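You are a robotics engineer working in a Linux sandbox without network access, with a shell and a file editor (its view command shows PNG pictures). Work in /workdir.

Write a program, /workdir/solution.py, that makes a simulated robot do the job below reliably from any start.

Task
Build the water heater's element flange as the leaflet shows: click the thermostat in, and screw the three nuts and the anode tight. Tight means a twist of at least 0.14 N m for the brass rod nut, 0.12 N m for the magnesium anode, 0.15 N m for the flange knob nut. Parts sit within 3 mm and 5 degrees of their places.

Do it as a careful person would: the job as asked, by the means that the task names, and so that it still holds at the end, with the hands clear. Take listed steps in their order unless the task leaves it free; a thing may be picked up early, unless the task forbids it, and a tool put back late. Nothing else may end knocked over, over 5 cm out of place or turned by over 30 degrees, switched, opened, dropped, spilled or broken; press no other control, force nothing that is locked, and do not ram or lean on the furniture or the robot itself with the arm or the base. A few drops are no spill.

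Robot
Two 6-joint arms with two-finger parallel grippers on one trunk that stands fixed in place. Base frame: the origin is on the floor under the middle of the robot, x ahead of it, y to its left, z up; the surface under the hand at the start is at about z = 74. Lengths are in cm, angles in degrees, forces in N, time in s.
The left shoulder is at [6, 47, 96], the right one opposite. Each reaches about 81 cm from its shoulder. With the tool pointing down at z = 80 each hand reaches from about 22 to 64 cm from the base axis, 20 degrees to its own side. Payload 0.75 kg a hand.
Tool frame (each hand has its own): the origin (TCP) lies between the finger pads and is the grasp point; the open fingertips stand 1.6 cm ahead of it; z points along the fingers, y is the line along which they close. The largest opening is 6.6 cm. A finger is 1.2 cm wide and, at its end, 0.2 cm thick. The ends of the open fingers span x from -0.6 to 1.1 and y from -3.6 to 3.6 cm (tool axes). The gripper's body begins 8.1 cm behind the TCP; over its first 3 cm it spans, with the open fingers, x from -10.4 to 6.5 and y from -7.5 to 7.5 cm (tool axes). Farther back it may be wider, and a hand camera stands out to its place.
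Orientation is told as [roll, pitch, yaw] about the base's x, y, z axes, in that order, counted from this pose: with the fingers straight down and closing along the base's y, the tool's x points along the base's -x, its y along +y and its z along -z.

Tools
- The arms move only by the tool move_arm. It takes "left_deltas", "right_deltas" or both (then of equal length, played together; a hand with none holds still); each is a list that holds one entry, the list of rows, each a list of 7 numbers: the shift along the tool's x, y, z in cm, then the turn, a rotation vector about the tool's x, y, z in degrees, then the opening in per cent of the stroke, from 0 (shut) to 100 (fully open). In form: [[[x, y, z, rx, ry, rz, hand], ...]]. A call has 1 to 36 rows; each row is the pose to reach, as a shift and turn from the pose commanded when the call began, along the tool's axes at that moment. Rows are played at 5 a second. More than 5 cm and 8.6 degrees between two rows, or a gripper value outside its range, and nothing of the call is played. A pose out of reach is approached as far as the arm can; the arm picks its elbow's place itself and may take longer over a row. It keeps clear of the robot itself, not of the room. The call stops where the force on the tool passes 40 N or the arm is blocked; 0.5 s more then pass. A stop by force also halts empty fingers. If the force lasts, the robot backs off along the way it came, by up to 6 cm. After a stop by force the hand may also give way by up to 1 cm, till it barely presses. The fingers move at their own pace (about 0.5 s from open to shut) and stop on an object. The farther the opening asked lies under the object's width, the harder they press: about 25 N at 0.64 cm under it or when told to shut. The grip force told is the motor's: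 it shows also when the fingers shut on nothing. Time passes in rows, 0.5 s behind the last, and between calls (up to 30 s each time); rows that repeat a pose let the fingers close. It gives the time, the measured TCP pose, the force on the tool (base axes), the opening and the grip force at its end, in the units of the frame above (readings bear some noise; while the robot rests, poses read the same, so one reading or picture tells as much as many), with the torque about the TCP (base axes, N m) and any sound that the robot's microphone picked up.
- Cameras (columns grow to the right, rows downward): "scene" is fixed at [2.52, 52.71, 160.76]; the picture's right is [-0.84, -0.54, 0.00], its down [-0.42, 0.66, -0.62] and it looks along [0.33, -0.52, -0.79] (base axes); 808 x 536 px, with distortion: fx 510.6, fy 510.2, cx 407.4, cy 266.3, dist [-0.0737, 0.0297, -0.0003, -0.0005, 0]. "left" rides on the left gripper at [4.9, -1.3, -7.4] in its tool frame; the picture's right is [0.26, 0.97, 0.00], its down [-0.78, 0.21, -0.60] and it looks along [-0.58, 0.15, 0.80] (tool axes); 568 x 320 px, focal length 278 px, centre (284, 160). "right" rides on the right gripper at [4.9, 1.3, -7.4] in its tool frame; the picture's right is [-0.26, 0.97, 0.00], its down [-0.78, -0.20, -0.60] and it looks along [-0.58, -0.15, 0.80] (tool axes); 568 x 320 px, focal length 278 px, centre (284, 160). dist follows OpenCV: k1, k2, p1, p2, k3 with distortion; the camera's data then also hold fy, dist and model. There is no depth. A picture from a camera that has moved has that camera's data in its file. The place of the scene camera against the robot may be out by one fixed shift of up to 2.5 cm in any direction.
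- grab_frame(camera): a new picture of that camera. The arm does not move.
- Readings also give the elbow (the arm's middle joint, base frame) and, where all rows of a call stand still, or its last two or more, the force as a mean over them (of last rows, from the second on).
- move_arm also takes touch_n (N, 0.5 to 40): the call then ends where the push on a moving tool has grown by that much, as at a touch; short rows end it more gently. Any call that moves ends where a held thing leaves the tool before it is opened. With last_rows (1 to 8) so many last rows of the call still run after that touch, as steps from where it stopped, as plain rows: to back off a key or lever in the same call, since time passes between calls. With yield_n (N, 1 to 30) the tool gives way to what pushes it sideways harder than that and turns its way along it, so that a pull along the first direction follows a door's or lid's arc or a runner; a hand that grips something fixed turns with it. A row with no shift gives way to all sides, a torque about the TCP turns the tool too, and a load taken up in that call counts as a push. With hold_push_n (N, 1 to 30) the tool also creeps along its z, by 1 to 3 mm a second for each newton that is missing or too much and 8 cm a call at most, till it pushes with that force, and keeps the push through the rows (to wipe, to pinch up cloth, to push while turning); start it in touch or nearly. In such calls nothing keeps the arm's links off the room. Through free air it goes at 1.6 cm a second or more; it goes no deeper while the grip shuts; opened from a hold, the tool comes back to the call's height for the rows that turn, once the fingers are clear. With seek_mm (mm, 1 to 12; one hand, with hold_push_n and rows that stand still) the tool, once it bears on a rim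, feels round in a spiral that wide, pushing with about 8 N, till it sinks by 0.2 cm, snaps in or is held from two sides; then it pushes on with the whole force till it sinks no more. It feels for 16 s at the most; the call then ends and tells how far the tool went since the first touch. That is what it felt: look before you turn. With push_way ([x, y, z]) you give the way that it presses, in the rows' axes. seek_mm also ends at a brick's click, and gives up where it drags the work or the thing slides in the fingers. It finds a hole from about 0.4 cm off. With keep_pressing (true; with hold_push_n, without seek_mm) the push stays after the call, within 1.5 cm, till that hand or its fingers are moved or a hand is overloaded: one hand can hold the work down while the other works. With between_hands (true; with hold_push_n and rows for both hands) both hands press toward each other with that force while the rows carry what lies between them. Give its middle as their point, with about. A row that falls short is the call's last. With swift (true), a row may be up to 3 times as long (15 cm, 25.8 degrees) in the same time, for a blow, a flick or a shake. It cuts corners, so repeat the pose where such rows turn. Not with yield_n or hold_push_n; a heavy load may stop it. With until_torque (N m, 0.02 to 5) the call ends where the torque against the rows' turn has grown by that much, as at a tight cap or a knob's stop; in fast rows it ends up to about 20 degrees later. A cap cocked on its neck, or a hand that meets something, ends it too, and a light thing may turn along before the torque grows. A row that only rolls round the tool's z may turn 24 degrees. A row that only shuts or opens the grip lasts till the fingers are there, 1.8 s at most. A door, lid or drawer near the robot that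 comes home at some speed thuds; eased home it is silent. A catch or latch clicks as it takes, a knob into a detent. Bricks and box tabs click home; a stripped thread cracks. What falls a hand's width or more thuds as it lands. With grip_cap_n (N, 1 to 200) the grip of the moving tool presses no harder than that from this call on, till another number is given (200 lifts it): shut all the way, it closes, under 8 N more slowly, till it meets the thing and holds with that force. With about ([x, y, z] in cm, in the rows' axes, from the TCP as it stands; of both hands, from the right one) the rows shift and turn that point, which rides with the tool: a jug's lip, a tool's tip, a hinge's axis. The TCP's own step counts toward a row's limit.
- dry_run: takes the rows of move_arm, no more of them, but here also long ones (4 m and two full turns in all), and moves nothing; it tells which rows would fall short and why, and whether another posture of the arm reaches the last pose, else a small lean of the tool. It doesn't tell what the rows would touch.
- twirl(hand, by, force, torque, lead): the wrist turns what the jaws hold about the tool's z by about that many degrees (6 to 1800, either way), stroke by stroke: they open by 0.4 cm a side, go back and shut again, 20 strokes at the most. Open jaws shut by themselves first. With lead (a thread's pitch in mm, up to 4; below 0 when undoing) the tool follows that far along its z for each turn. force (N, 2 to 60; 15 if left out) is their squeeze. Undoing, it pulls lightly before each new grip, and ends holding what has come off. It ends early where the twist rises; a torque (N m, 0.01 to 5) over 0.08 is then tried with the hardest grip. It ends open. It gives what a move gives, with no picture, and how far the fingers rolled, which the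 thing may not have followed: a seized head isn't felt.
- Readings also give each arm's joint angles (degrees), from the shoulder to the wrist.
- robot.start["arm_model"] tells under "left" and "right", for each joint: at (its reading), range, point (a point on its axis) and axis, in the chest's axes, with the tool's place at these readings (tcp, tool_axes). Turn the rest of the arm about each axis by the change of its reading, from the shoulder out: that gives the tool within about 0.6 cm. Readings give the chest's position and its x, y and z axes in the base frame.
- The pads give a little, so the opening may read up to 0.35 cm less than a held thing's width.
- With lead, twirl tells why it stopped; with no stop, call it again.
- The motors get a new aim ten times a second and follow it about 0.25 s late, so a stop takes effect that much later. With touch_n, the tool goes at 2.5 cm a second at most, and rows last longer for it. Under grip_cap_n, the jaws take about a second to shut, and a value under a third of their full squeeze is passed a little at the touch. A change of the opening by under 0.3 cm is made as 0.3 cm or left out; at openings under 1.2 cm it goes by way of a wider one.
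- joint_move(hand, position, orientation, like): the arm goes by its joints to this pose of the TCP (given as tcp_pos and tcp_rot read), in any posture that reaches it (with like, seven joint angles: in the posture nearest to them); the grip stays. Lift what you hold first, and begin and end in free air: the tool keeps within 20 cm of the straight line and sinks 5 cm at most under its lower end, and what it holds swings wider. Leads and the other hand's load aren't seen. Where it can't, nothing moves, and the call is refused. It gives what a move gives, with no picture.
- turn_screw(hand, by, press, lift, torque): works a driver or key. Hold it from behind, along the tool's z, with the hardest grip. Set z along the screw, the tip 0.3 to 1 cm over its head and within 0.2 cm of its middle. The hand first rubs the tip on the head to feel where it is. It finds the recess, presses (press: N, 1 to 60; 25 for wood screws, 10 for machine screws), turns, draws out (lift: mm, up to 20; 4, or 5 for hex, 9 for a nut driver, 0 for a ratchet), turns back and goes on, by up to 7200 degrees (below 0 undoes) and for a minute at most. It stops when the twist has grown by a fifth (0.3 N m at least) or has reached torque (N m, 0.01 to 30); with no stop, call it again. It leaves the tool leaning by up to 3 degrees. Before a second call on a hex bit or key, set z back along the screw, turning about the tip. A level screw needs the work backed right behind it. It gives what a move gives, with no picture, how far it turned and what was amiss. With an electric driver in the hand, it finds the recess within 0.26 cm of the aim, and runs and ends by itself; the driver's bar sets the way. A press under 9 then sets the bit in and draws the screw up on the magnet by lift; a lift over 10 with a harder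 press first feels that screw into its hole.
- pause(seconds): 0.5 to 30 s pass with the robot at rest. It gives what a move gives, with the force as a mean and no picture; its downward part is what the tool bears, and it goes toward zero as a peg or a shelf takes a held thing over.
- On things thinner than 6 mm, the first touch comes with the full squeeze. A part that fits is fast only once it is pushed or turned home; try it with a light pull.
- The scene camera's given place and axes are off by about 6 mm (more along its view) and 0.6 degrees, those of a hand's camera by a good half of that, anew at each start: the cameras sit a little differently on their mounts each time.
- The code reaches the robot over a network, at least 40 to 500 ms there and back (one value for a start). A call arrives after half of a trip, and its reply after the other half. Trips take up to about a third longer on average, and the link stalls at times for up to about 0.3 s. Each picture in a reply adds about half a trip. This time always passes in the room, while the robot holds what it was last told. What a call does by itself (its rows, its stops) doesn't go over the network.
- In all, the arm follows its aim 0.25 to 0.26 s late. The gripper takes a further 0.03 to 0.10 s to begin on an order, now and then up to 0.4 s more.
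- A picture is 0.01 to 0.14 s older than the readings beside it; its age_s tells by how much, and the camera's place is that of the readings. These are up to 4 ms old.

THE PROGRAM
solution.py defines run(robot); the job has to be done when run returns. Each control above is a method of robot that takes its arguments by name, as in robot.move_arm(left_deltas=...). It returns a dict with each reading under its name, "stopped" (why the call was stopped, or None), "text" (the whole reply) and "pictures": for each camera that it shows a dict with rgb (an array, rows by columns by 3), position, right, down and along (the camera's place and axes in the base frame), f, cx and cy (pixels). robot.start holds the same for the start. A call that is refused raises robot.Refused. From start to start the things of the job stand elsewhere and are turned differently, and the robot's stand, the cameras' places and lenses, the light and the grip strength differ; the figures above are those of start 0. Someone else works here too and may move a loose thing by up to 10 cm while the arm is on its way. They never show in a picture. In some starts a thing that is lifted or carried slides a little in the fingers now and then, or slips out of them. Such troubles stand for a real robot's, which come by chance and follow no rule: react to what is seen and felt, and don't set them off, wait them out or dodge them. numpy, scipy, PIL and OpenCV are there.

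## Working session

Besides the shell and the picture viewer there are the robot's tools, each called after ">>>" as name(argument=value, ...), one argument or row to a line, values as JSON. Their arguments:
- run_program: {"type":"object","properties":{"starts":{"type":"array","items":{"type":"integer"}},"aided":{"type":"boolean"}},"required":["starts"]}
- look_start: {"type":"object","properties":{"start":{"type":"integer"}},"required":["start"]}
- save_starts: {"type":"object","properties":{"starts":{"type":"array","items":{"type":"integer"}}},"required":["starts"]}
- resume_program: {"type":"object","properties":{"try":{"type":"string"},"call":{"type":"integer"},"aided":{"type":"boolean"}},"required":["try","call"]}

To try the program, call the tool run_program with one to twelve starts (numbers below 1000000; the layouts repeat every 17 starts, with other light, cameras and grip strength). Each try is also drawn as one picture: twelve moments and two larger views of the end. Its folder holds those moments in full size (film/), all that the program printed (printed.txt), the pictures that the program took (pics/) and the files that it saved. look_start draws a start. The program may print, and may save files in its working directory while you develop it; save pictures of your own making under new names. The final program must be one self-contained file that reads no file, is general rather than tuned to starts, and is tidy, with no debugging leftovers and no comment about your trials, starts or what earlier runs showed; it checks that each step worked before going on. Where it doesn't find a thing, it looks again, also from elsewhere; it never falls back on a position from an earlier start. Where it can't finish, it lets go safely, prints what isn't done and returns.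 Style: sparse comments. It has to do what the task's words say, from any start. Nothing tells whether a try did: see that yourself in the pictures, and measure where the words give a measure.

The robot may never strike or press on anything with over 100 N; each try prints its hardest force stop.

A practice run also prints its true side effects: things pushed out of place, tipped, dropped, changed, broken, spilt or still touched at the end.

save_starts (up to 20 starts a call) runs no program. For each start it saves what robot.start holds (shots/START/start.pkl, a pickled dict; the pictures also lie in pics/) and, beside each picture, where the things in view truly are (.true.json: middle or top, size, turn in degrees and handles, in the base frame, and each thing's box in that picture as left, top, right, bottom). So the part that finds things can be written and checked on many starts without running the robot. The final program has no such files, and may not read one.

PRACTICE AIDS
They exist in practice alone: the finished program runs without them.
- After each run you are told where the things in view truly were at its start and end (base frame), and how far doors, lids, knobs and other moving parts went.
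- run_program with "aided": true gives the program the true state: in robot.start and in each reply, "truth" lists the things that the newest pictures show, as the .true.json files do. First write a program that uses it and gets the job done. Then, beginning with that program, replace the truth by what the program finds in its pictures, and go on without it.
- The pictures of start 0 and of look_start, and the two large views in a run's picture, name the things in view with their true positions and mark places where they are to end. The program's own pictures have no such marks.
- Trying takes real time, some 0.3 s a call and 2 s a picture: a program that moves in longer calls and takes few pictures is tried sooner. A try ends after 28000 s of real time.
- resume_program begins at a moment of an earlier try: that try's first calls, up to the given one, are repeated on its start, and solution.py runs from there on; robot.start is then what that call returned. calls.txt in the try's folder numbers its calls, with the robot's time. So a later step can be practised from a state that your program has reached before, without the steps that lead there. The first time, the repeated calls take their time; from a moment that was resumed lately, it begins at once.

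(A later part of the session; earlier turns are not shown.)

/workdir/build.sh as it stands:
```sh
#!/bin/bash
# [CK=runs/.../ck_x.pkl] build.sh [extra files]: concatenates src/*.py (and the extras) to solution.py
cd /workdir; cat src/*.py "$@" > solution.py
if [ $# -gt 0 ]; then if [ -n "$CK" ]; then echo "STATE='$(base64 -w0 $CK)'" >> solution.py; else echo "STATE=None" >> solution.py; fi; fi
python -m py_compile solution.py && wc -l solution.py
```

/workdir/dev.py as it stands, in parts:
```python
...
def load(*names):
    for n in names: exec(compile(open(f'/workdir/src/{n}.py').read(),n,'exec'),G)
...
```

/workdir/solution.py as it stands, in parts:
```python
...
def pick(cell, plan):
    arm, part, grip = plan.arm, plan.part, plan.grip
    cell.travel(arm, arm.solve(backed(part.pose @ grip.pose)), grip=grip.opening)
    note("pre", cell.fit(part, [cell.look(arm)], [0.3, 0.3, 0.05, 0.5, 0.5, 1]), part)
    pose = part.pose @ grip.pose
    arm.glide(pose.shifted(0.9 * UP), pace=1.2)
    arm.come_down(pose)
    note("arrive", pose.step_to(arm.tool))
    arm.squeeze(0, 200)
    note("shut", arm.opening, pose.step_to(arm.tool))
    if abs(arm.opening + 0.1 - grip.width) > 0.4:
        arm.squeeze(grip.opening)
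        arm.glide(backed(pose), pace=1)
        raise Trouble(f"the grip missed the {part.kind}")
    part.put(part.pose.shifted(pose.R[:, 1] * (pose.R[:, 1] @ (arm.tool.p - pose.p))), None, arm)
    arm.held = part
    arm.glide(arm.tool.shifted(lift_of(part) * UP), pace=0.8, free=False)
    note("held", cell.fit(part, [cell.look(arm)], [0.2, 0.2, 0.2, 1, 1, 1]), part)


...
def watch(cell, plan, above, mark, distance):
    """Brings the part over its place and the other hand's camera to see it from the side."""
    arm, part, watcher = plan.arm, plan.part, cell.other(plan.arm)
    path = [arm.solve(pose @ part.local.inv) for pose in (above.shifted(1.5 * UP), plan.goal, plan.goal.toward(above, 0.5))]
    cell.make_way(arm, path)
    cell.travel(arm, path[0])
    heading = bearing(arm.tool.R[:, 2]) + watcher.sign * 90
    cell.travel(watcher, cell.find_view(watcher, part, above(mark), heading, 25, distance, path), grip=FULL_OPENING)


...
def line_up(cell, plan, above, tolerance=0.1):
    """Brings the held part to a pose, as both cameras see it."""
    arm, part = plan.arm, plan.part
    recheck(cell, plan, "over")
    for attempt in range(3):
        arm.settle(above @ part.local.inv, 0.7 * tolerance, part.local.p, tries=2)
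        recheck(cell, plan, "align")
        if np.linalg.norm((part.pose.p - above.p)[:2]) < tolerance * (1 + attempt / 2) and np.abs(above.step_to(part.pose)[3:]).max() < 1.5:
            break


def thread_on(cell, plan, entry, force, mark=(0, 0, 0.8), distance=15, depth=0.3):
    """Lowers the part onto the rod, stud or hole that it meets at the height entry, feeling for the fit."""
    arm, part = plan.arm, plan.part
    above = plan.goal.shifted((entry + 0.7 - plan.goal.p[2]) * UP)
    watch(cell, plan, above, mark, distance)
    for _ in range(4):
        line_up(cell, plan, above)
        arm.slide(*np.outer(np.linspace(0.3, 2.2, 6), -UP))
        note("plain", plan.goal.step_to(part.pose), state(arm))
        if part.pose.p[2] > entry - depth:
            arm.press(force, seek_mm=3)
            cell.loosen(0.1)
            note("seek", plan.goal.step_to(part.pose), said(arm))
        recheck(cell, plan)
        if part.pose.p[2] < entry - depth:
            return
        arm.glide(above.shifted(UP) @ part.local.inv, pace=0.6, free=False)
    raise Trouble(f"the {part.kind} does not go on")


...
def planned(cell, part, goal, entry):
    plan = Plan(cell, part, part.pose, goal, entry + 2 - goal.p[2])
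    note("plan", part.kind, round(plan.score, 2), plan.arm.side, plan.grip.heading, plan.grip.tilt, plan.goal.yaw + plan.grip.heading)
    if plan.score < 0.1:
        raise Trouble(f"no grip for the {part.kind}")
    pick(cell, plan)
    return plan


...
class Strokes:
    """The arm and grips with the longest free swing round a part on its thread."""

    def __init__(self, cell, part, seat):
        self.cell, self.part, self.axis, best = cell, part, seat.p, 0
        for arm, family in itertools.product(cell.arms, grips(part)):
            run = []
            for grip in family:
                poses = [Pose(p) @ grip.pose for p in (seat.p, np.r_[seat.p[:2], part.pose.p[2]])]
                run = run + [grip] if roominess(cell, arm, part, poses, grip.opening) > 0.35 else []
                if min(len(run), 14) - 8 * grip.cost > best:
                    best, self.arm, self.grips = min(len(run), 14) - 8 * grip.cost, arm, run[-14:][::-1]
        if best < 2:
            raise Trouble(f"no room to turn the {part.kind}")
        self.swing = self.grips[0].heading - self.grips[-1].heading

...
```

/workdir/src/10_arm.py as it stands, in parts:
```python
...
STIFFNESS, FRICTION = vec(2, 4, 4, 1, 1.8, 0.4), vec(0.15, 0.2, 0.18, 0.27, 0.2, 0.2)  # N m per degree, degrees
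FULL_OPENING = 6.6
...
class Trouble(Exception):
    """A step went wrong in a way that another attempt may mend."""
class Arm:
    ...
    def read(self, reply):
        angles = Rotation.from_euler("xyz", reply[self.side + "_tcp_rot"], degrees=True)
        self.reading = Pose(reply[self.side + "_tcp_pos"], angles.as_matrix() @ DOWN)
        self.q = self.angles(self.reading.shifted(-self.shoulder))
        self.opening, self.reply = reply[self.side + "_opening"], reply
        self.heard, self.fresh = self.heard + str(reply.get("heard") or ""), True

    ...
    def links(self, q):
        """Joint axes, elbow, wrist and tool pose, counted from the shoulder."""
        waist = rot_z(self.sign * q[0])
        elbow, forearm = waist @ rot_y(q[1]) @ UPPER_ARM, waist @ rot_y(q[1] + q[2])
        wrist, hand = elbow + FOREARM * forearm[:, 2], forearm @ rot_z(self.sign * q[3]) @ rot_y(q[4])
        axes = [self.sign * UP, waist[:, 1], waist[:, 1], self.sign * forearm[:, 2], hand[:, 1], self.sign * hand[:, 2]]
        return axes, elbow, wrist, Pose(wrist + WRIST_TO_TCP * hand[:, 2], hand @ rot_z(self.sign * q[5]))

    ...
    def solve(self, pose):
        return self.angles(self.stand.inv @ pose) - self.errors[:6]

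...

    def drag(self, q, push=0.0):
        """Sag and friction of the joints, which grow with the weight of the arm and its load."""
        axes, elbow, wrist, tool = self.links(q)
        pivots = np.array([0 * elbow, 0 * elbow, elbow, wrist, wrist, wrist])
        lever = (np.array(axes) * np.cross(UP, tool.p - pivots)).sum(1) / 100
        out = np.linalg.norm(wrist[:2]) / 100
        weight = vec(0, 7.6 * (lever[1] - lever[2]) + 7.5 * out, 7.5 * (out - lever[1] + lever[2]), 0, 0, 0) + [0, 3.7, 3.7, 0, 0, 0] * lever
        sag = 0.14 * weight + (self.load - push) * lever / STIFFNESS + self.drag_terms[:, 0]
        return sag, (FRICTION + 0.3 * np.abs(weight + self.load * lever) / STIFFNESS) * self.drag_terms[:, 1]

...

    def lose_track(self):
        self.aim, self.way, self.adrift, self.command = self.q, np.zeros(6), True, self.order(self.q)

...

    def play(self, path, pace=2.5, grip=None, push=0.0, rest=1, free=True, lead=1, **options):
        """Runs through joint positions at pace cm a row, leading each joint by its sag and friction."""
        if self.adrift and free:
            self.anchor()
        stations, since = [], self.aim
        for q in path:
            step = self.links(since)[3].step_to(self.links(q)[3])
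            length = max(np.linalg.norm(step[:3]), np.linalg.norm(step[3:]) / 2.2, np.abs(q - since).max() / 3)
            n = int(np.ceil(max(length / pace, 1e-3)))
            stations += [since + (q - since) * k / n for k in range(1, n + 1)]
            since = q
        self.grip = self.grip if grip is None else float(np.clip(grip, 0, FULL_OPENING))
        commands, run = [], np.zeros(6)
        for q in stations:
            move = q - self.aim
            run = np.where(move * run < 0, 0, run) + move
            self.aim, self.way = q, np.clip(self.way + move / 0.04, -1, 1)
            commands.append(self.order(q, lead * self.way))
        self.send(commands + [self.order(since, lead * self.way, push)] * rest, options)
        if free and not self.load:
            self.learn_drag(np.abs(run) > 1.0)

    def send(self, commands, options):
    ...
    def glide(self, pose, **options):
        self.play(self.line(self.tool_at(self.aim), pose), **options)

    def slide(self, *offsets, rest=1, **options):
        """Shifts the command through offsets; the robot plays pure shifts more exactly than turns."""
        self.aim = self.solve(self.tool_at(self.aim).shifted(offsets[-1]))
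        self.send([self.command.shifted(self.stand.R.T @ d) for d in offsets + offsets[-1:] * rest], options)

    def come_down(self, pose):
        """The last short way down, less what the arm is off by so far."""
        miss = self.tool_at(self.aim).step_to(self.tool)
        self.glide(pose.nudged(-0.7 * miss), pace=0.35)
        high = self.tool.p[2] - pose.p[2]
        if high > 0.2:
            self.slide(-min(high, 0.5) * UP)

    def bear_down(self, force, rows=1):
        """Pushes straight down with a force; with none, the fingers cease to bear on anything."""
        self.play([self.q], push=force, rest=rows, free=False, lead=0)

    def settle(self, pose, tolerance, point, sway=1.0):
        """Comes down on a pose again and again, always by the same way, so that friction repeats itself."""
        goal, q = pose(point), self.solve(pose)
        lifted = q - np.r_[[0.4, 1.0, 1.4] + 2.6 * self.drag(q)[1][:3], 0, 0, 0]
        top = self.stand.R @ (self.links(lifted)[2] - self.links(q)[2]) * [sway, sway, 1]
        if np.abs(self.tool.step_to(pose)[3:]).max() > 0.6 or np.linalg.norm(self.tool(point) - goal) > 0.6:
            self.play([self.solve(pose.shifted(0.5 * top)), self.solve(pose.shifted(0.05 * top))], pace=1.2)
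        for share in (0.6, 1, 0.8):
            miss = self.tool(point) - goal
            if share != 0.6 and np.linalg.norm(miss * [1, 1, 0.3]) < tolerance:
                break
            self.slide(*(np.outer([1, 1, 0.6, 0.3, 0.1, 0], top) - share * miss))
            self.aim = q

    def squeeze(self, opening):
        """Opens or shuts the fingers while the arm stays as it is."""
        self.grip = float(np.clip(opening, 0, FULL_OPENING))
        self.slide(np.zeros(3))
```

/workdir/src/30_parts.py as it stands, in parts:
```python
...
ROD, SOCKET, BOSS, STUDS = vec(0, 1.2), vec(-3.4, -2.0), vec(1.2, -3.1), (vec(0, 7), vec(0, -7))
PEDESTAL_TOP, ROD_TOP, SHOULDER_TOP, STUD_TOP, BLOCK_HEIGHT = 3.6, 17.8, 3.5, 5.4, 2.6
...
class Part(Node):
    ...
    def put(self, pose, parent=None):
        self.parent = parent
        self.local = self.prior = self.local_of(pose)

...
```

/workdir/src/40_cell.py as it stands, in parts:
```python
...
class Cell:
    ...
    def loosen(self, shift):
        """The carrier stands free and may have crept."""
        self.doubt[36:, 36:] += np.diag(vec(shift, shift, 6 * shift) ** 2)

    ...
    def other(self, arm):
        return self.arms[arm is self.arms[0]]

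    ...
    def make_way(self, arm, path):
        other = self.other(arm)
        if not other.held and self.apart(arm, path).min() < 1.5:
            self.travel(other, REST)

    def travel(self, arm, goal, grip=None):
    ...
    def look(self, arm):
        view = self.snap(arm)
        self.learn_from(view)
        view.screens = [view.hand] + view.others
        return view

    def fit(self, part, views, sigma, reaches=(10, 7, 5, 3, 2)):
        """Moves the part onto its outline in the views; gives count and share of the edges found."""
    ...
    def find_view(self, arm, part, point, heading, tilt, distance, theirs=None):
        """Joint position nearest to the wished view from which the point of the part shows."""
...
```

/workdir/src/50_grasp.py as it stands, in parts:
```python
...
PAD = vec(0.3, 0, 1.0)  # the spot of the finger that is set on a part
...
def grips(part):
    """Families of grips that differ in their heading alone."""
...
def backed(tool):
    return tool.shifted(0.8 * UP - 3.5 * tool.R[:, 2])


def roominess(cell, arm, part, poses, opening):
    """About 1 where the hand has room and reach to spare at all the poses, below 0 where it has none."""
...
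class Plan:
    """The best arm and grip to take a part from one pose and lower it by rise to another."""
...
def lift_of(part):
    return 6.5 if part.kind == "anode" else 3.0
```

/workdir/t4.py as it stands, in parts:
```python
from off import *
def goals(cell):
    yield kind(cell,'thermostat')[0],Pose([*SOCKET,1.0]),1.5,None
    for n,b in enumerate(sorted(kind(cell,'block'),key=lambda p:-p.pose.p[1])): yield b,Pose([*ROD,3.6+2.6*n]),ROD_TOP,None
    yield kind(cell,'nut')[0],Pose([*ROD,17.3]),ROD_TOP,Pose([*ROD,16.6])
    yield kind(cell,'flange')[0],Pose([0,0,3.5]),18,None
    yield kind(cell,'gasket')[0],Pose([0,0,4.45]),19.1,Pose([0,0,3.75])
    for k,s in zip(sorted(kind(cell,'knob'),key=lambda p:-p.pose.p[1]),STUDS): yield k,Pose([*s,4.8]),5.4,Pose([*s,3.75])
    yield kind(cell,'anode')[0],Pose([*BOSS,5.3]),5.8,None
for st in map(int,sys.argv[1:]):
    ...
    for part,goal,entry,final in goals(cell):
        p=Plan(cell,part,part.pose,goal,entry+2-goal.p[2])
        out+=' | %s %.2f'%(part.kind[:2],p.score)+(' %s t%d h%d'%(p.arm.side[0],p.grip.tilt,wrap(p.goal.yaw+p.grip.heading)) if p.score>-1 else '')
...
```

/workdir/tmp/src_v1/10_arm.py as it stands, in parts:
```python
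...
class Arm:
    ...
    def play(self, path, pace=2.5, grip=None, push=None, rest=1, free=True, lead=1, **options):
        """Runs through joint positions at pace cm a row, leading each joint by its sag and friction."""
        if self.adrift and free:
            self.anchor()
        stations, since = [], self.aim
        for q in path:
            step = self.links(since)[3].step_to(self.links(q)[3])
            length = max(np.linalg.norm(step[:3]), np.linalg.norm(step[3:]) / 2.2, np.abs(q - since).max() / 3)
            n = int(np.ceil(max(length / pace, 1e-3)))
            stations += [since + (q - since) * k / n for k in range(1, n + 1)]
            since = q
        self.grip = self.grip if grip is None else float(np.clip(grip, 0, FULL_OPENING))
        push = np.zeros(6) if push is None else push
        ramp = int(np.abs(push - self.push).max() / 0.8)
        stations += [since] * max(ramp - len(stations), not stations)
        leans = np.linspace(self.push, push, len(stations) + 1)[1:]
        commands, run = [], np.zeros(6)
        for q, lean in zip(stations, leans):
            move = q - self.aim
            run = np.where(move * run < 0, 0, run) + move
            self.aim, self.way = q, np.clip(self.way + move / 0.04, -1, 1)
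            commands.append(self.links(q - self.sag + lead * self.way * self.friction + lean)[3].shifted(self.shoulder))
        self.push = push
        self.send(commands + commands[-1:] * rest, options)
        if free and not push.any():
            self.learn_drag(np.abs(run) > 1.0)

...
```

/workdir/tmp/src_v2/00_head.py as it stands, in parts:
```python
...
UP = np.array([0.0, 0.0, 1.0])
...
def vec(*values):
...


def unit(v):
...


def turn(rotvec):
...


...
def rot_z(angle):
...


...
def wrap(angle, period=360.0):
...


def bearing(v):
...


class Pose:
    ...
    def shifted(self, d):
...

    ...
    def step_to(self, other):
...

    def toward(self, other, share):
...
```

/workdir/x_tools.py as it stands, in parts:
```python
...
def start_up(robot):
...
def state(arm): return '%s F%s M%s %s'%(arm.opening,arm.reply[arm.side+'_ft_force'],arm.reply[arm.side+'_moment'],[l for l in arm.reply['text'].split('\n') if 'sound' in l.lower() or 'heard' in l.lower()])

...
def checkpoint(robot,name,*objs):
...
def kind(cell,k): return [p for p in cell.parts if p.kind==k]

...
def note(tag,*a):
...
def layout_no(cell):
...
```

```bash
cd /workdir && python - <<'E'
def sub(f,a,b,n=1):
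    s=open(f).read(); assert s.count(a)>=1,(f,a); open(f,'w').write(s.replace(a,b) if n==0 else s.replace(a,b,n))
A='src/10_arm.py'
s=open(A).read()
i,j=s.index('    def drag(self, q, push=0.0):'),s.index('    def lose_track(self):')
s=s[:i]+'''    def levers(self, q):
        """The torque in N m on each joint for a newton along each axis at the tool."""
        axes, elbow, wrist, tool = self.links(q)
        return np.cross(axes, tool.p - [0 * elbow, 0 * elbow, elbow, wrist, wrist, wrist]) / 100

    def strained(self, q, force):
        """Where to aim so that the tool, kept at q, pushes with a force."""
        return q + self.levers(q) @ force / STIFFNESS

    def drag(self, q):
        """Sag and friction of the joints, which grow with the weight of the arm and its load."""
        lever, out = -self.levers(q)[:, 2], np.linalg.norm(self.links(q)[2][:2]) / 100
        upper = lever[1] - lever[2]
        weight = vec(0, 7.6 * upper + 7.5 * out + 3.7 * lever[1], 7.5 * (out - upper) + 3.7 * lever[2], 0, 0, 0)
        sag = 0.14 * weight + self.load * lever / STIFFNESS + self.drag_terms[:, 0]
        return sag, (FRICTION + 0.3 * np.abs(weight + self.load * lever) / STIFFNESS) * self.drag_terms[:, 1]

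    def order(self, q, lead=0.0):
        """The pose to command so that the joints come to q."""
        sag, friction = self.drag(q)
        return self.links(q - sag + lead * friction)[3].shifted(self.shoulder)

'''+s[j:]
s=s.replace('grip=None, push=0.0, rest=1','grip=None, rest=1').replace('self.send(commands + [self.order(since, lead * self.way, push)] * rest, options)','self.send(commands + commands[-1:] * rest, options)')
i,j=s.index('    def bear_down('),s.index('    def settle(')
s=s[:i]+'''    def bear_down(self, force):
        self.play([self.strained(self.q, -force * UP)], rest=2, free=False)

    def relax(self):
        """Takes back what the command lies beyond the tool, so that the fingers bear on nothing."""
        self.play([self.q], free=False, lead=0)

'''+s[j:]
open(A,'w').write(s)
E
cat > src/60_steps.py <<'E'


# ---------------------------------------------------------------- handling parts

FLANGE_WEIGHT, FLANGE_BALANCE = 6.5, vec(0, 0.35, 3)
IN_HAND = [0.2, 0.2, 0.25, 3, 3, 2.5]


def pick(cell, plan):
    arm, part, grip = plan.arm, plan.part, plan.grip
    cell.travel(arm, arm.solve(backed(part.pose @ grip.pose)), grip=grip.opening)
    note("pre", cell.fit(part, [cell.look(arm)], [0.3, 0.3, 0.05, 0.5, 0.5, 1]), part)
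    pose = part.pose @ grip.pose
    arm.glide(pose.shifted(0.9 * UP), pace=1.2)
    arm.come_down(pose)
    arm.squeeze(0)
    note("shut", arm.opening, pose.step_to(arm.tool))
    if abs(arm.opening + 0.1 - grip.width) > 0.4:
        arm.squeeze(grip.opening)
        arm.glide(backed(pose), pace=1)
        raise Trouble(f"the grip missed the {part.kind}")
    part.put(part.pose.shifted(pose.R[:, 1] * (pose.R[:, 1] @ (arm.tool.p - pose.p))), arm)
    arm.held, arm.load = part, FLANGE_WEIGHT * (part.kind == "flange")
    arm.glide(arm.tool.shifted(lift_of(part) * UP), pace=0.8, free=False)
    if arm.load:
        axis, pivot = arm.tool.R[:, 1], arm.tool(PAD)
        hang = part.pose(FLANGE_BALANCE) - pivot
        part.put(part.pose.turned(axis * np.degrees(np.arctan2(np.cross(UP, hang) @ axis, -hang[2])), pivot), arm)
    note("held", cell.fit(part, [cell.look(arm)], [0.2, 0.2, 0.2, 1, 1, 1]), part)


def release(plan):
    arm, part = plan.arm, plan.part
    part.put(part.pose)
    arm.held, arm.load = None, 0.0
    arm.relax()
    arm.squeeze(plan.grip.opening)
    arm.glide(backed(arm.tool), pace=0.8, free=False)


def watch(cell, plan, above, mark, distance):
    """Brings the part over its place and the other hand's camera to see it from the side."""
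    arm, part, watcher = plan.arm, plan.part, cell.other(plan.arm)
    poses = above.shifted(2.5 * UP), plan.goal, plan.goal.toward(above, 0.5)
    path = [arm.solve(pose @ plan.grip.pose) for pose in poses]
    cell.make_way(arm, path)
    cell.travel(arm, path[0])
    heading = bearing(arm.tool.R[:, 2]) + watcher.sign * 90
    cell.travel(watcher, cell.find_view(watcher, part, above(mark), heading, 25, distance, path), grip=FULL_OPENING)


def recheck(cell, plan, tag="check"):
    before = plan.part.pose
    found = cell.fit(plan.part, [cell.look(arm) for arm in cell.arms], IN_HAND)
    note(tag, found, plan.part, plan.goal.step_to(plan.part.pose))


def at_height(pose, z):
    return pose.shifted((z - pose.p[2]) * UP)


def line_up(cell, plan, above, tolerance=0.1, sway=1.0):
    """Brings the held part to a pose, as both cameras see it."""
    arm, part = plan.arm, plan.part
    mouth = np.r_[ROD, 0] * bool(arm.load)
    recheck(cell, plan, "over")
    for attempt in range(4):
        # The flange swings about the line between the pads, which no turn of the hand can mend.
        swing = arm.tool.R[:, 1] * (above.step_to(part.pose)[3:] @ arm.tool.R[:, 1]) * bool(arm.load)
        arm.settle(above.turned(swing, above(mouth)) @ part.local.inv, 0.7 * tolerance, part.local(mouth), sway)
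        recheck(cell, plan, "align")
        miss, skew = (part.pose(mouth) - above(mouth))[:2], above.step_to(part.pose)[3:] - swing
        if np.linalg.norm(miss) < tolerance * (1 + attempt / 2) and np.abs(skew).max() < 1.5:
            break


def let_down(plan, z, aside=(0, 0, 0)):
    """Sinks the held part to a height by a pure shift; gives how far above it the part stays."""
    way = (z - plan.part.pose.p[2]) * UP + aside
    plan.arm.slide(*np.linspace(0 * way, way, int(abs(way[2]) / 0.35) + 2)[1:])
    return plan.part.pose.p[2] - z


def thread_on(cell, plan, entry, mark=(0, 0, 0.8), distance=15, depth=0.3, sway=1.0):
    """Lowers the part onto the rod, stud or hole that it meets at the height entry."""
    arm, part, above = plan.arm, plan.part, at_height(plan.goal, entry + 0.7)
    watch(cell, plan, above, mark, distance)
    for aside in ((0, 0), (0, 0), (0.13, 0), (-0.07, 0.12), (-0.07, -0.12), (0, 0)):
        line_up(cell, plan, above.shifted([*aside, 0]), sway=sway)
        let_down(plan, entry - 0.7)
        note("plain", plan.goal.step_to(part.pose), state(arm))
        if part.kind != "block":
            arm.bear_down(3)
        recheck(cell, plan)
        if part.pose.p[2] < entry - depth:
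            return
        arm.glide(above.shifted(UP) @ part.local.inv, pace=0.6, free=False)
    raise Trouble(f"the {part.kind} does not go on")


def lower(plan, z, yaw=0.0):
    """Runs the held part down its guide to a height; gives how far above it the part stays."""
    arm, part = plan.arm, plan.part
    goal = plan.goal.turned(yaw * UP, np.r_[ROD, 0])
    heights = np.linspace(part.pose.p[2], z, int(abs(part.pose.p[2] - z) / 0.7) + 2)[1:]
    arm.play([arm.solve(at_height(goal, h) @ part.local.inv) for h in heights], pace=1, free=False)
    note("lower", plan.goal.step_to(part.pose), state(arm))
    return part.pose.p[2] - z


def planned(cell, part, goal, entry):
    plan = Plan(cell, part, part.pose, goal, entry + 3.2 - goal.p[2])
    note("plan", part.kind, round(plan.score, 2), plan.arm.side, plan.grip.heading, plan.grip.tilt, plan.goal.yaw + plan.grip.heading)
    if plan.score < 0.1:
        raise Trouble(f"no grip for the {part.kind}")
    pick(cell, plan)
    return plan


def seat(part, pose):
    part.put(pose)
    part.seated = True


def click_thermostat(cell, part):
    plan = planned(cell, part, Pose([*SOCKET, 1.0]), 1.5)
    plan.arm.heard = ""
    thread_on(cell, plan, 1.5, depth=0.15)
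    for force in (10, 15, 20, 25, 30):
        if "snap" not in plan.arm.heard:
            plan.arm.bear_down(force)
            note("click", force, plan.goal.step_to(part.pose), plan.arm.heard, state(plan.arm))
    release(plan)
    seat(part, plan.goal)


def stack_block(cell, part, level):
    plan = planned(cell, part, Pose([*ROD, PEDESTAL_TOP + level * BLOCK_HEIGHT]), ROD_TOP)
    thread_on(cell, plan, ROD_TOP)
    if lower(plan, plan.goal.p[2] - 0.3) > 0.5:
        plan.arm.bear_down(4)
    release(plan)
    seat(part, plan.goal)


def fit_flange(cell, part):
    plan = planned(cell, part, Pose([0, 0, SHOULDER_TOP]), 19)
    arm, axis = plan.arm, np.r_[ROD, 0]
    watch(cell, plan, at_height(plan.goal, 19.5), (0, 0, -2), 28)
    line_up(cell, plan, at_height(plan.goal, 18.8), 0.15)
    plumb = (axis - part.pose(axis + 13.6 * UP)) * [1, 1, 0]
    let_down(plan, 16.0)
    let_down(plan, 14.4, plumb)
    recheck(cell, plan)
    for z in (12.0, 6.3, 4.3, 3.0):
        recheck(cell, plan, "stage")
        for yaw in (0, 2.5, -2.5, 5, -5, 0):
            if lower(plan, z, yaw) < 0.7:
                break
    recheck(cell, plan)
    release(plan)
    seat(part, plan.goal)
    note("flange", cell.fit(part, [cell.look(a) for a in cell.arms], [0.15, 0.15, 0.3, 1, 1, 2]), part, part.pose.p)
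    part.datum = True


def fit_gasket(cell, part):
    plan = planned(cell, part, Pose([0, 0, 4.45]), 19.1)
    arm, wide = plan.arm, plan.goal.shifted([-0.34, -0.2, 0])
    watch(cell, plan, at_height(wide, 20), (0, 0, -5), 28)
    line_up(cell, plan, at_height(wide, 20), 0.25)
    arm.glide(at_height(wide, 7) @ part.local.inv, pace=1.2, free=False)
    line_up(cell, plan, at_height(plan.goal, 5.4), 0.1, 0.2)
    let_down(plan, 4.2)
    recheck(cell, plan)
    release(plan)
    seat(part, at_height(plan.goal, 3.75))
    note("gasket", cell.fit(part, [cell.look(a) for a in cell.arms], [0.2, 0.2, 0.3, 2, 2, 1]), part, part.pose.p)


# ---------------------------------------------------------------- turning parts on their threads

# For each kind: the heights where it meets its thread and where it is home, the pitch, and the force to rub it with.
THREADS = {"nut": (ROD_TOP, 16.65, 0.1, 3.2), "knob": (STUD_TOP, 3.75, 0.125, 3.0), "anode": (5.8, 4.5, 0.125, 2.5)}
TIGHT = 0.22


class Strokes:
    """The arm and grips with the longest free swing round a part on its thread."""

    def __init__(self, cell, part):
        self.cell, self.part, self.bias, best = cell, part, np.zeros(3), 0
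        self.home, self.pitch, self.force = THREADS[part.kind][1:]
        for arm, family in itertools.product(cell.arms, grips(part)):
            run = []
            for grip in family:
                poses = [Pose([*part.pose.p[:2], z]) @ grip.pose for z in (self.home, part.pose.p[2])]
                room = roominess(cell, arm, part, poses, grip.opening)
                run = run + [(grip, room)] if room > 0.35 else []
                score = min(len(run), 8) * np.mean([room for _, room in run[-8:]] or [0]) - 8 * grip.cost
                if len(run) > 2 and score > best:
                    best, self.arm, self.grip, self.swing = score, arm, grip, 10 * (len(run[-8:]) - 1)
        if not best:
            raise Trouble(f"no room to turn the {part.kind}")

    def pose(self, turned):
        return Pose(self.part.pose.p, rot_z(-turned)) @ self.grip.pose

    def path(self, start, end, step=7.5):
        angles = np.linspace(start, end, int(np.ceil(abs(end - start) / step)) + 1)
        return [self.arm.solve(self.pose(a).shifted(self.bias)) for a in angles]

    def begin(self):
        arm, pose = self.arm, self.pose(self.swing / 2)
        self.cell.make_way(arm, self.path(0, self.swing, 20))
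        self.cell.travel(arm, arm.solve(backed(pose)), grip=self.grip.opening)
        arm.glide(pose.shifted(0.6 * UP), pace=1.2)
        arm.glide(pose, pace=0.4)

    def turns_left(self):
        """Looks how high the part stands and what the hand is off by."""
        cell, arm, part = self.cell, self.arm, self.part
        cell.loosen(0.1)
        view, axis = cell.look(arm), part.pose.p[:2]
        found = cell.fit(part, [view], [0.05, 0.05, 0.3, 0.3, 0.3, 0.1])
        note("turns", found, part, part.pose.p, view.score[:2], self.pose(self.swing / 2).step_to(arm.tool)[:3], cell.errors[36:])
        part.put(Pose([*axis, max(part.pose.p[2], self.home)]))
        self.bias += 0.7 * (self.pose(self.swing / 2).p - arm.tool.p)
        return (part.pose.p[2] - self.home) / self.pitch

    def rub(self, cycles):
        """Spins the loose part by drawing each finger along it in turn."""
        arm, pose = self.arm, self.pose(self.swing / 2).shifted(self.bias)
        ahead = unit(pose.R[:, 2] * [1, 1, 0])
        left = np.cross(UP, ahead)
        loop = [(-1, 1), (0, 1), (1, 1), (1, 0), (1, -1), (0, -1), (-1, -1), (-1, 0)]
        path = [arm.strained(arm.solve(pose.shifted((1.2 * a + 0.35) * ahead + 0.25 * b * left)), self.force * b * left)
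                for a, b in loop]
        arm.play(path * cycles + [arm.solve(pose)], pace=1.5, grip=self.grip.width + 0.5, free=False)

    def twist(self):
        """One stroke with the hardest grip; tells whether the twist rose to that of a tight part."""
        arm, tight = self.arm, False
        arm.play(self.path(self.swing / 2, 0), grip=self.grip.opening, free=False)
        arm.squeeze(0)
        try:
            arm.play(self.path(0, self.swing, 4), pace=4, free=False, until_torque=TIGHT)
        except Trouble:
            tight = "torque grew" in arm.reply["stopped"]
        turned = wrap(self.grip.heading - bearing(arm.tool.R[:, 2]))
        note("twist", turned, self.pose(turned).step_to(arm.tool)[:3], state(arm), arm.reply["stopped"], arm.heard)
        arm.relax()
        arm.squeeze(self.grip.opening)
        arm.play(self.path(turned, self.swing / 2))
        return tight


def screw_home(cell, part):
    strokes, firm = Strokes(cell, part), 0
    note("strokes", strokes.arm.side, strokes.grip.heading, strokes.swing, strokes.grip.tilt)
    strokes.begin()
    for _ in range(9):
        turns = strokes.turns_left()
        if not firm:
            strokes.rub(int(4 * min(turns + 0.75, 4)))
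            if turns > 3.25:
                continue
            strokes.turns_left()
        firm = firm + 1 if strokes.twist() else 0
        if firm == 2:
            break
    strokes.turns_left()
    strokes.arm.glide(backed(strokes.arm.tool), pace=0.8)
    seat(part, part.pose)


def start_thread(cell, part, axis, **options):
    entry = THREADS[part.kind][0]
    plan = planned(cell, part, Pose([*axis, entry - 0.6]), entry)
    thread_on(cell, plan, entry, **options)
    release(plan)
    part.put(Pose([*axis, part.pose.p[2]]))
E
cat > x_turn.py <<'E'
def do_knob(cell,n):
    p=sorted([p for p in kind(cell,'knob') if not p.seated],key=lambda p:-p.pose.p[1])[0 if n==0 else -1]
    start_thread(cell,p,STUDS[n]); screw_home(cell,p)
def do_anode(cell):
    p=kind(cell,'anode')[0]; start_thread(cell,p,kind(cell,'flange')[0].pose([*BOSS,0])[:2],mark=(0,0,4),distance=20,sway=0.4); screw_home(cell,p)
def main(robot):
    cell=start_up(robot); n=layout_no(cell); print('layout',n,robot.t); fl=kind(cell,'flange')[0]
    if n in (0,):
        click_thermostat(cell,kind(cell,'thermostat')[0])
        for k,b in enumerate(sorted(kind(cell,'block'),key=lambda p:-p.pose.p[1])): stack_block(cell,b,k)
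        checkpoint(robot,'stack',cell)
        fit_flange(cell,fl)
    if n in (7,):
        nut=kind(cell,'nut')[0]; start_thread(cell,nut,ROD); screw_home(cell,nut); fit_flange(cell,fl)
    if n==5:
        click_thermostat(cell,kind(cell,'thermostat')[0]); fit_flange(cell,fl); fit_gasket(cell,kind(cell,'gasket')[0])
    if n==13:
        fit_flange(cell,fl); do_knob(cell,1)
    if n==12:
        fit_flange(cell,fl); do_anode(cell)
    if n==15:
        fit_flange(cell,fl); fit_gasket(cell,kind(cell,'gasket')[0]); do_knob(cell,0)
E
sed -i 's/entry+2-goal/entry+3.2-goal/; s/Pose(\[0,0,3.5\]),18,/Pose([0,0,3.5]),19,/' t4.py
./build.sh x_tools.py x_turn.py && (python t4.py 0 1 2 3 4 5 6 7 8 > tmp/p1.txt & python t4.py 9 10 11 12 13 14 15 16 > tmp/p2.txt; wait; cat tmp/p1.txt tmp/p2.txt)
```

```text
1463 solution.py
0 [43.5  2.5] | th 0.42 l t30 h0 | bl 0.88 l t42 h-110 | bl 0.73 l t35 h-80 | bl 0.89 l t42 h-80 | bl 0.89 l t42 h-80 | bl 0.89 r t42 h40 | nu 0.89 l t40 h-40 | fl 0.83 r t75 h0 | ga 0.80 r t42 h70 | kn 0.78 l t42 h-130 | kn 0.88 r t42 h20 | an 0.93 r t32 h50 7s
1 [48.5  2.5] | th 0.48 l t36 h0 | bl 0.89 l t42 h-80 | bl 0.89 l t42 h-80 | bl 0.89 l t42 h-70 | bl 0.90 l t42 h-70 | bl 0.89 r t42 h50 | nu 0.37 l t48 h-70 | fl 0.77 r t68 h10 | ga 0.83 r t48 h70 | kn 0.88 l t42 h-70 | kn 0.85 r t34 h30 | an 0.93 r t40 h50 6s
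2 [43.5  2.5] | th 0.42 l t30 h0 | bl 0.83 l t42 h-110 | bl 0.69 l t35 h-80 | bl 0.88 l t42 h-80 | bl 0.89 l t42 h-80 | bl 0.89 r t42 h40 | nu 0.89 l t40 h-40 | fl 0.63 r t75 h110 | ga 0.85 r t48 h80 | kn 0.89 l t42 h-130 | kn 0.80 r t34 h80 | an 0.93 r t32 h50 7s
3 [53.5  2.5] | th 0.39 l t36 h0 | bl 0.88 l t42 h-70 | bl 0.90 l t42 h-70 | bl 0.89 l t42 h-60 | bl 0.81 l t42 h-60 | bl 0.89 l t42 h-40 | nu 0.89 l t40 h-40 | fl 0.68 r t75 h70 | ga 0.49 r t53 h70 | kn 0.77 l t42 h-70 | kn -1.00 | an 0.90 r t40 h40 7s
4 [53.5 -2.5] | th -1.00 | bl 0.87 l t42 h-60 | bl 0.89 l t42 h-60 | bl 0.88 l t42 h-50 | bl 0.89 l t42 h-50 | bl 0.89 r t42 h40 | nu 0.89 l t40 h-50 | fl 0.86 r t75 h0 | ga 0.74 r t48 h70 | kn 0.90 l t34 h-40 | kn 0.89 r t42 h70 | an 0.95 r t40 h40 5s
5 [48.5  2.5] | th 0.48 l t36 h0 | bl 0.88 l t42 h-80 | bl 0.89 l t42 h-80 | bl 0.88 l t42 h-70 | bl 0.91 r t35 h50 | bl 0.47 l t42 h-60 | nu 0.85 l t32 h-50 | fl 0.77 r t68 h10 | ga 0.83 r t48 h70 | kn 0.89 l t42 h-70 | kn 0.89 r t42 h80 | an 0.93 r t40 h50 5s
6 [43.5  2.5] | th 0.42 l t30 h0 | bl 0.53 l t35 h-70 | bl 0.88 l t42 h-80 | bl 0.89 l t42 h-80 | bl 0.85 l t42 h-79 | bl 0.91 r t35 h50 | nu 0.88 l t40 h-40 | fl 0.83 r t75 h0 | ga 0.85 r t48 h80 | kn 0.72 l t34 h-80 | kn 0.89 r t42 h20 | an 0.93 r t32 h50 7s
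7 [48.5  2.5] | th 0.48 l t36 h0 | bl 0.89 l t42 h-80 | bl 0.89 l t42 h-80 | bl 0.88 l t42 h-70 | bl 0.89 l t42 h-70 | bl 0.89 r t42 h50 | nu 0.90 l t32 h-50 | fl 0.77 r t68 h10 | ga 0.83 r t48 h70 | kn -1.00 | kn 0.85 r t34 h60 | an 0.93 r t40 h50 5s
8 [48.5 -2.5] | th 0.49 l t36 h0 | bl 0.88 l t42 h-80 | bl 0.83 l t35 h-60 | bl 0.89 l t42 h-70 | bl 0.89 l t42 h-60 | bl 0.91 l t35 h-50 | nu 0.92 r t32 h50 | fl 0.80 r t75 h-10 | ga 0.82 r t48 h70 | kn 0.89 l t42 h-80 | kn -1.00 | an 0.94 r t40 h40 4s
9 [43.5  2.5] | th 0.42 l t30 h0 | bl 0.88 l t42 h-110 | bl 0.89 l t42 h-80 | bl 0.88 l t42 h-80 | bl 0.79 l t35 h-40 | bl 0.89 r t42 h40 | nu 0.89 l t40 h-40 | fl -1.00 | ga 0.80 r t42 h70 | kn 0.88 l t42 h-130 | kn 0.37 r t34 h80 | an 0.93 r t32 h50 6s
10 [48.5  2.5] | th 0.48 l t36 h0 | bl 0.72 l t35 h-60 | bl 0.89 l t42 h-80 | bl 0.77 l t26 h-70 | bl 0.90 r t42 h50 | bl 0.42 r t48 h70 | nu 0.89 l t40 h-50 | fl 0.73 r t75 h90 | ga 0.83 r t48 h70 | kn 0.89 l t42 h-70 | kn 0.85 r t34 h30 | an 0.93 r t40 h50 7s
11 [53.5  2.5] | th 0.39 l t36 h0 | bl 0.89 l t42 h-70 | bl 0.88 l t42 h-70 | bl 0.89 l t42 h-60 | bl 0.70 l t42 h-60 | bl 0.89 l t42 h-40 | nu 0.86 l t32 h-40 | fl 0.59 r t68 h30 | ga 0.49 r t53 h70 | kn 0.91 l t34 h-60 | kn 0.89 r t42 h70 | an 0.89 r t40 h40 6s
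12 [48.5  2.5] | th 0.48 l t36 h0 | bl 0.88 l t42 h-80 | bl 0.89 l t42 h-79 | bl 0.88 l t42 h-70 | bl 0.89 l t42 h-70 | bl 0.89 r t42 h50 | nu 0.85 l t32 h-50 | fl 0.77 r t68 h10 | ga 0.83 r t48 h70 | kn -1.00 | kn 0.89 r t42 h80 | an 0.93 r t40 h50 6s
13 [43.5  2.5] | th 0.42 l t30 h0 | bl 0.88 l t42 h-110 | bl 0.83 l t35 h-80 | bl 0.89 l t42 h-80 | bl 0.89 r t35 h50 | bl 0.89 r t42 h40 | nu 0.88 l t40 h-40 | fl 0.71 r t50 h30 | ga 0.85 r t48 h80 | kn 0.89 l t42 h-130 | kn 0.89 r t42 h20 | an 0.93 r t32 h50 6s
14 [48.5  2.5] | th 0.48 l t36 h0 | bl 0.89 l t42 h-80 | bl 0.88 l t42 h-80 | bl 0.70 l t26 h-70 | bl 0.89 l t42 h-70 | bl 0.90 r t35 h50 | nu 0.90 r t40 h50 | fl 0.83 r t75 h10 | ga 0.83 r t48 h70 | kn 0.89 l t42 h-70 | kn 0.85 r t34 h30 | an 0.93 r t40 h50 5s
15 [48.5  2.5] | th 0.48 l t36 h0 | bl 0.89 l t42 h-79 | bl 0.89 l t42 h-80 | bl 0.90 l t35 h-60 | bl 0.89 l t42 h-70 | bl 0.50 r t42 h50 | nu 0.90 l t32 h-50 | fl 0.77 r t68 h10 | ga 0.83 r t48 h70 | kn 0.89 l t42 h-70 | kn 0.88 r t42 h80 | an 0.93 r t40 h50 5s
16 [48.5 -2.5] | th 0.50 l t36 h0 | bl 0.89 l t42 h-80 | bl 0.90 l t42 h-70 | bl 0.88 l t42 h-70 | bl 0.71 l t42 h-60 | bl 0.89 r t42 h60 | nu 0.89 l t40 h-50 | fl 0.73 r t50 h20 | ga 0.80 r t42 h70 | kn 0.67 l t42 h-80 | kn 0.85 r t34 h70 | an 0.94 r t40 h40 5s
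```

```bash
cd /workdir && python - <<'E'
s=open('src/60_steps.py').read()
s=s.replace("loop = [(-1, 1), (0, 1), (1, 1), (1, 0), (1, -1), (0, -1), (-1, -1), (-1, 0)]","loop = [(-1, -1), (0, -1), (1, -1), (1, 0), (1, 1), (0, 1), (-1, 1), (-1, 0)]")
open('src/60_steps.py','w').write(s)
E
grep -n "arm.twist\|\.press(\|squeeze(.*,.*)" src/*.py x_tools.py x_turn.py; ./build.sh x_tools.py x_turn.py; python -m pyflakes solution.py 2>/dev/null | head
```

```text
src/10_arm.py:219:    def squeeze(self, opening):
1463 solution.py
```

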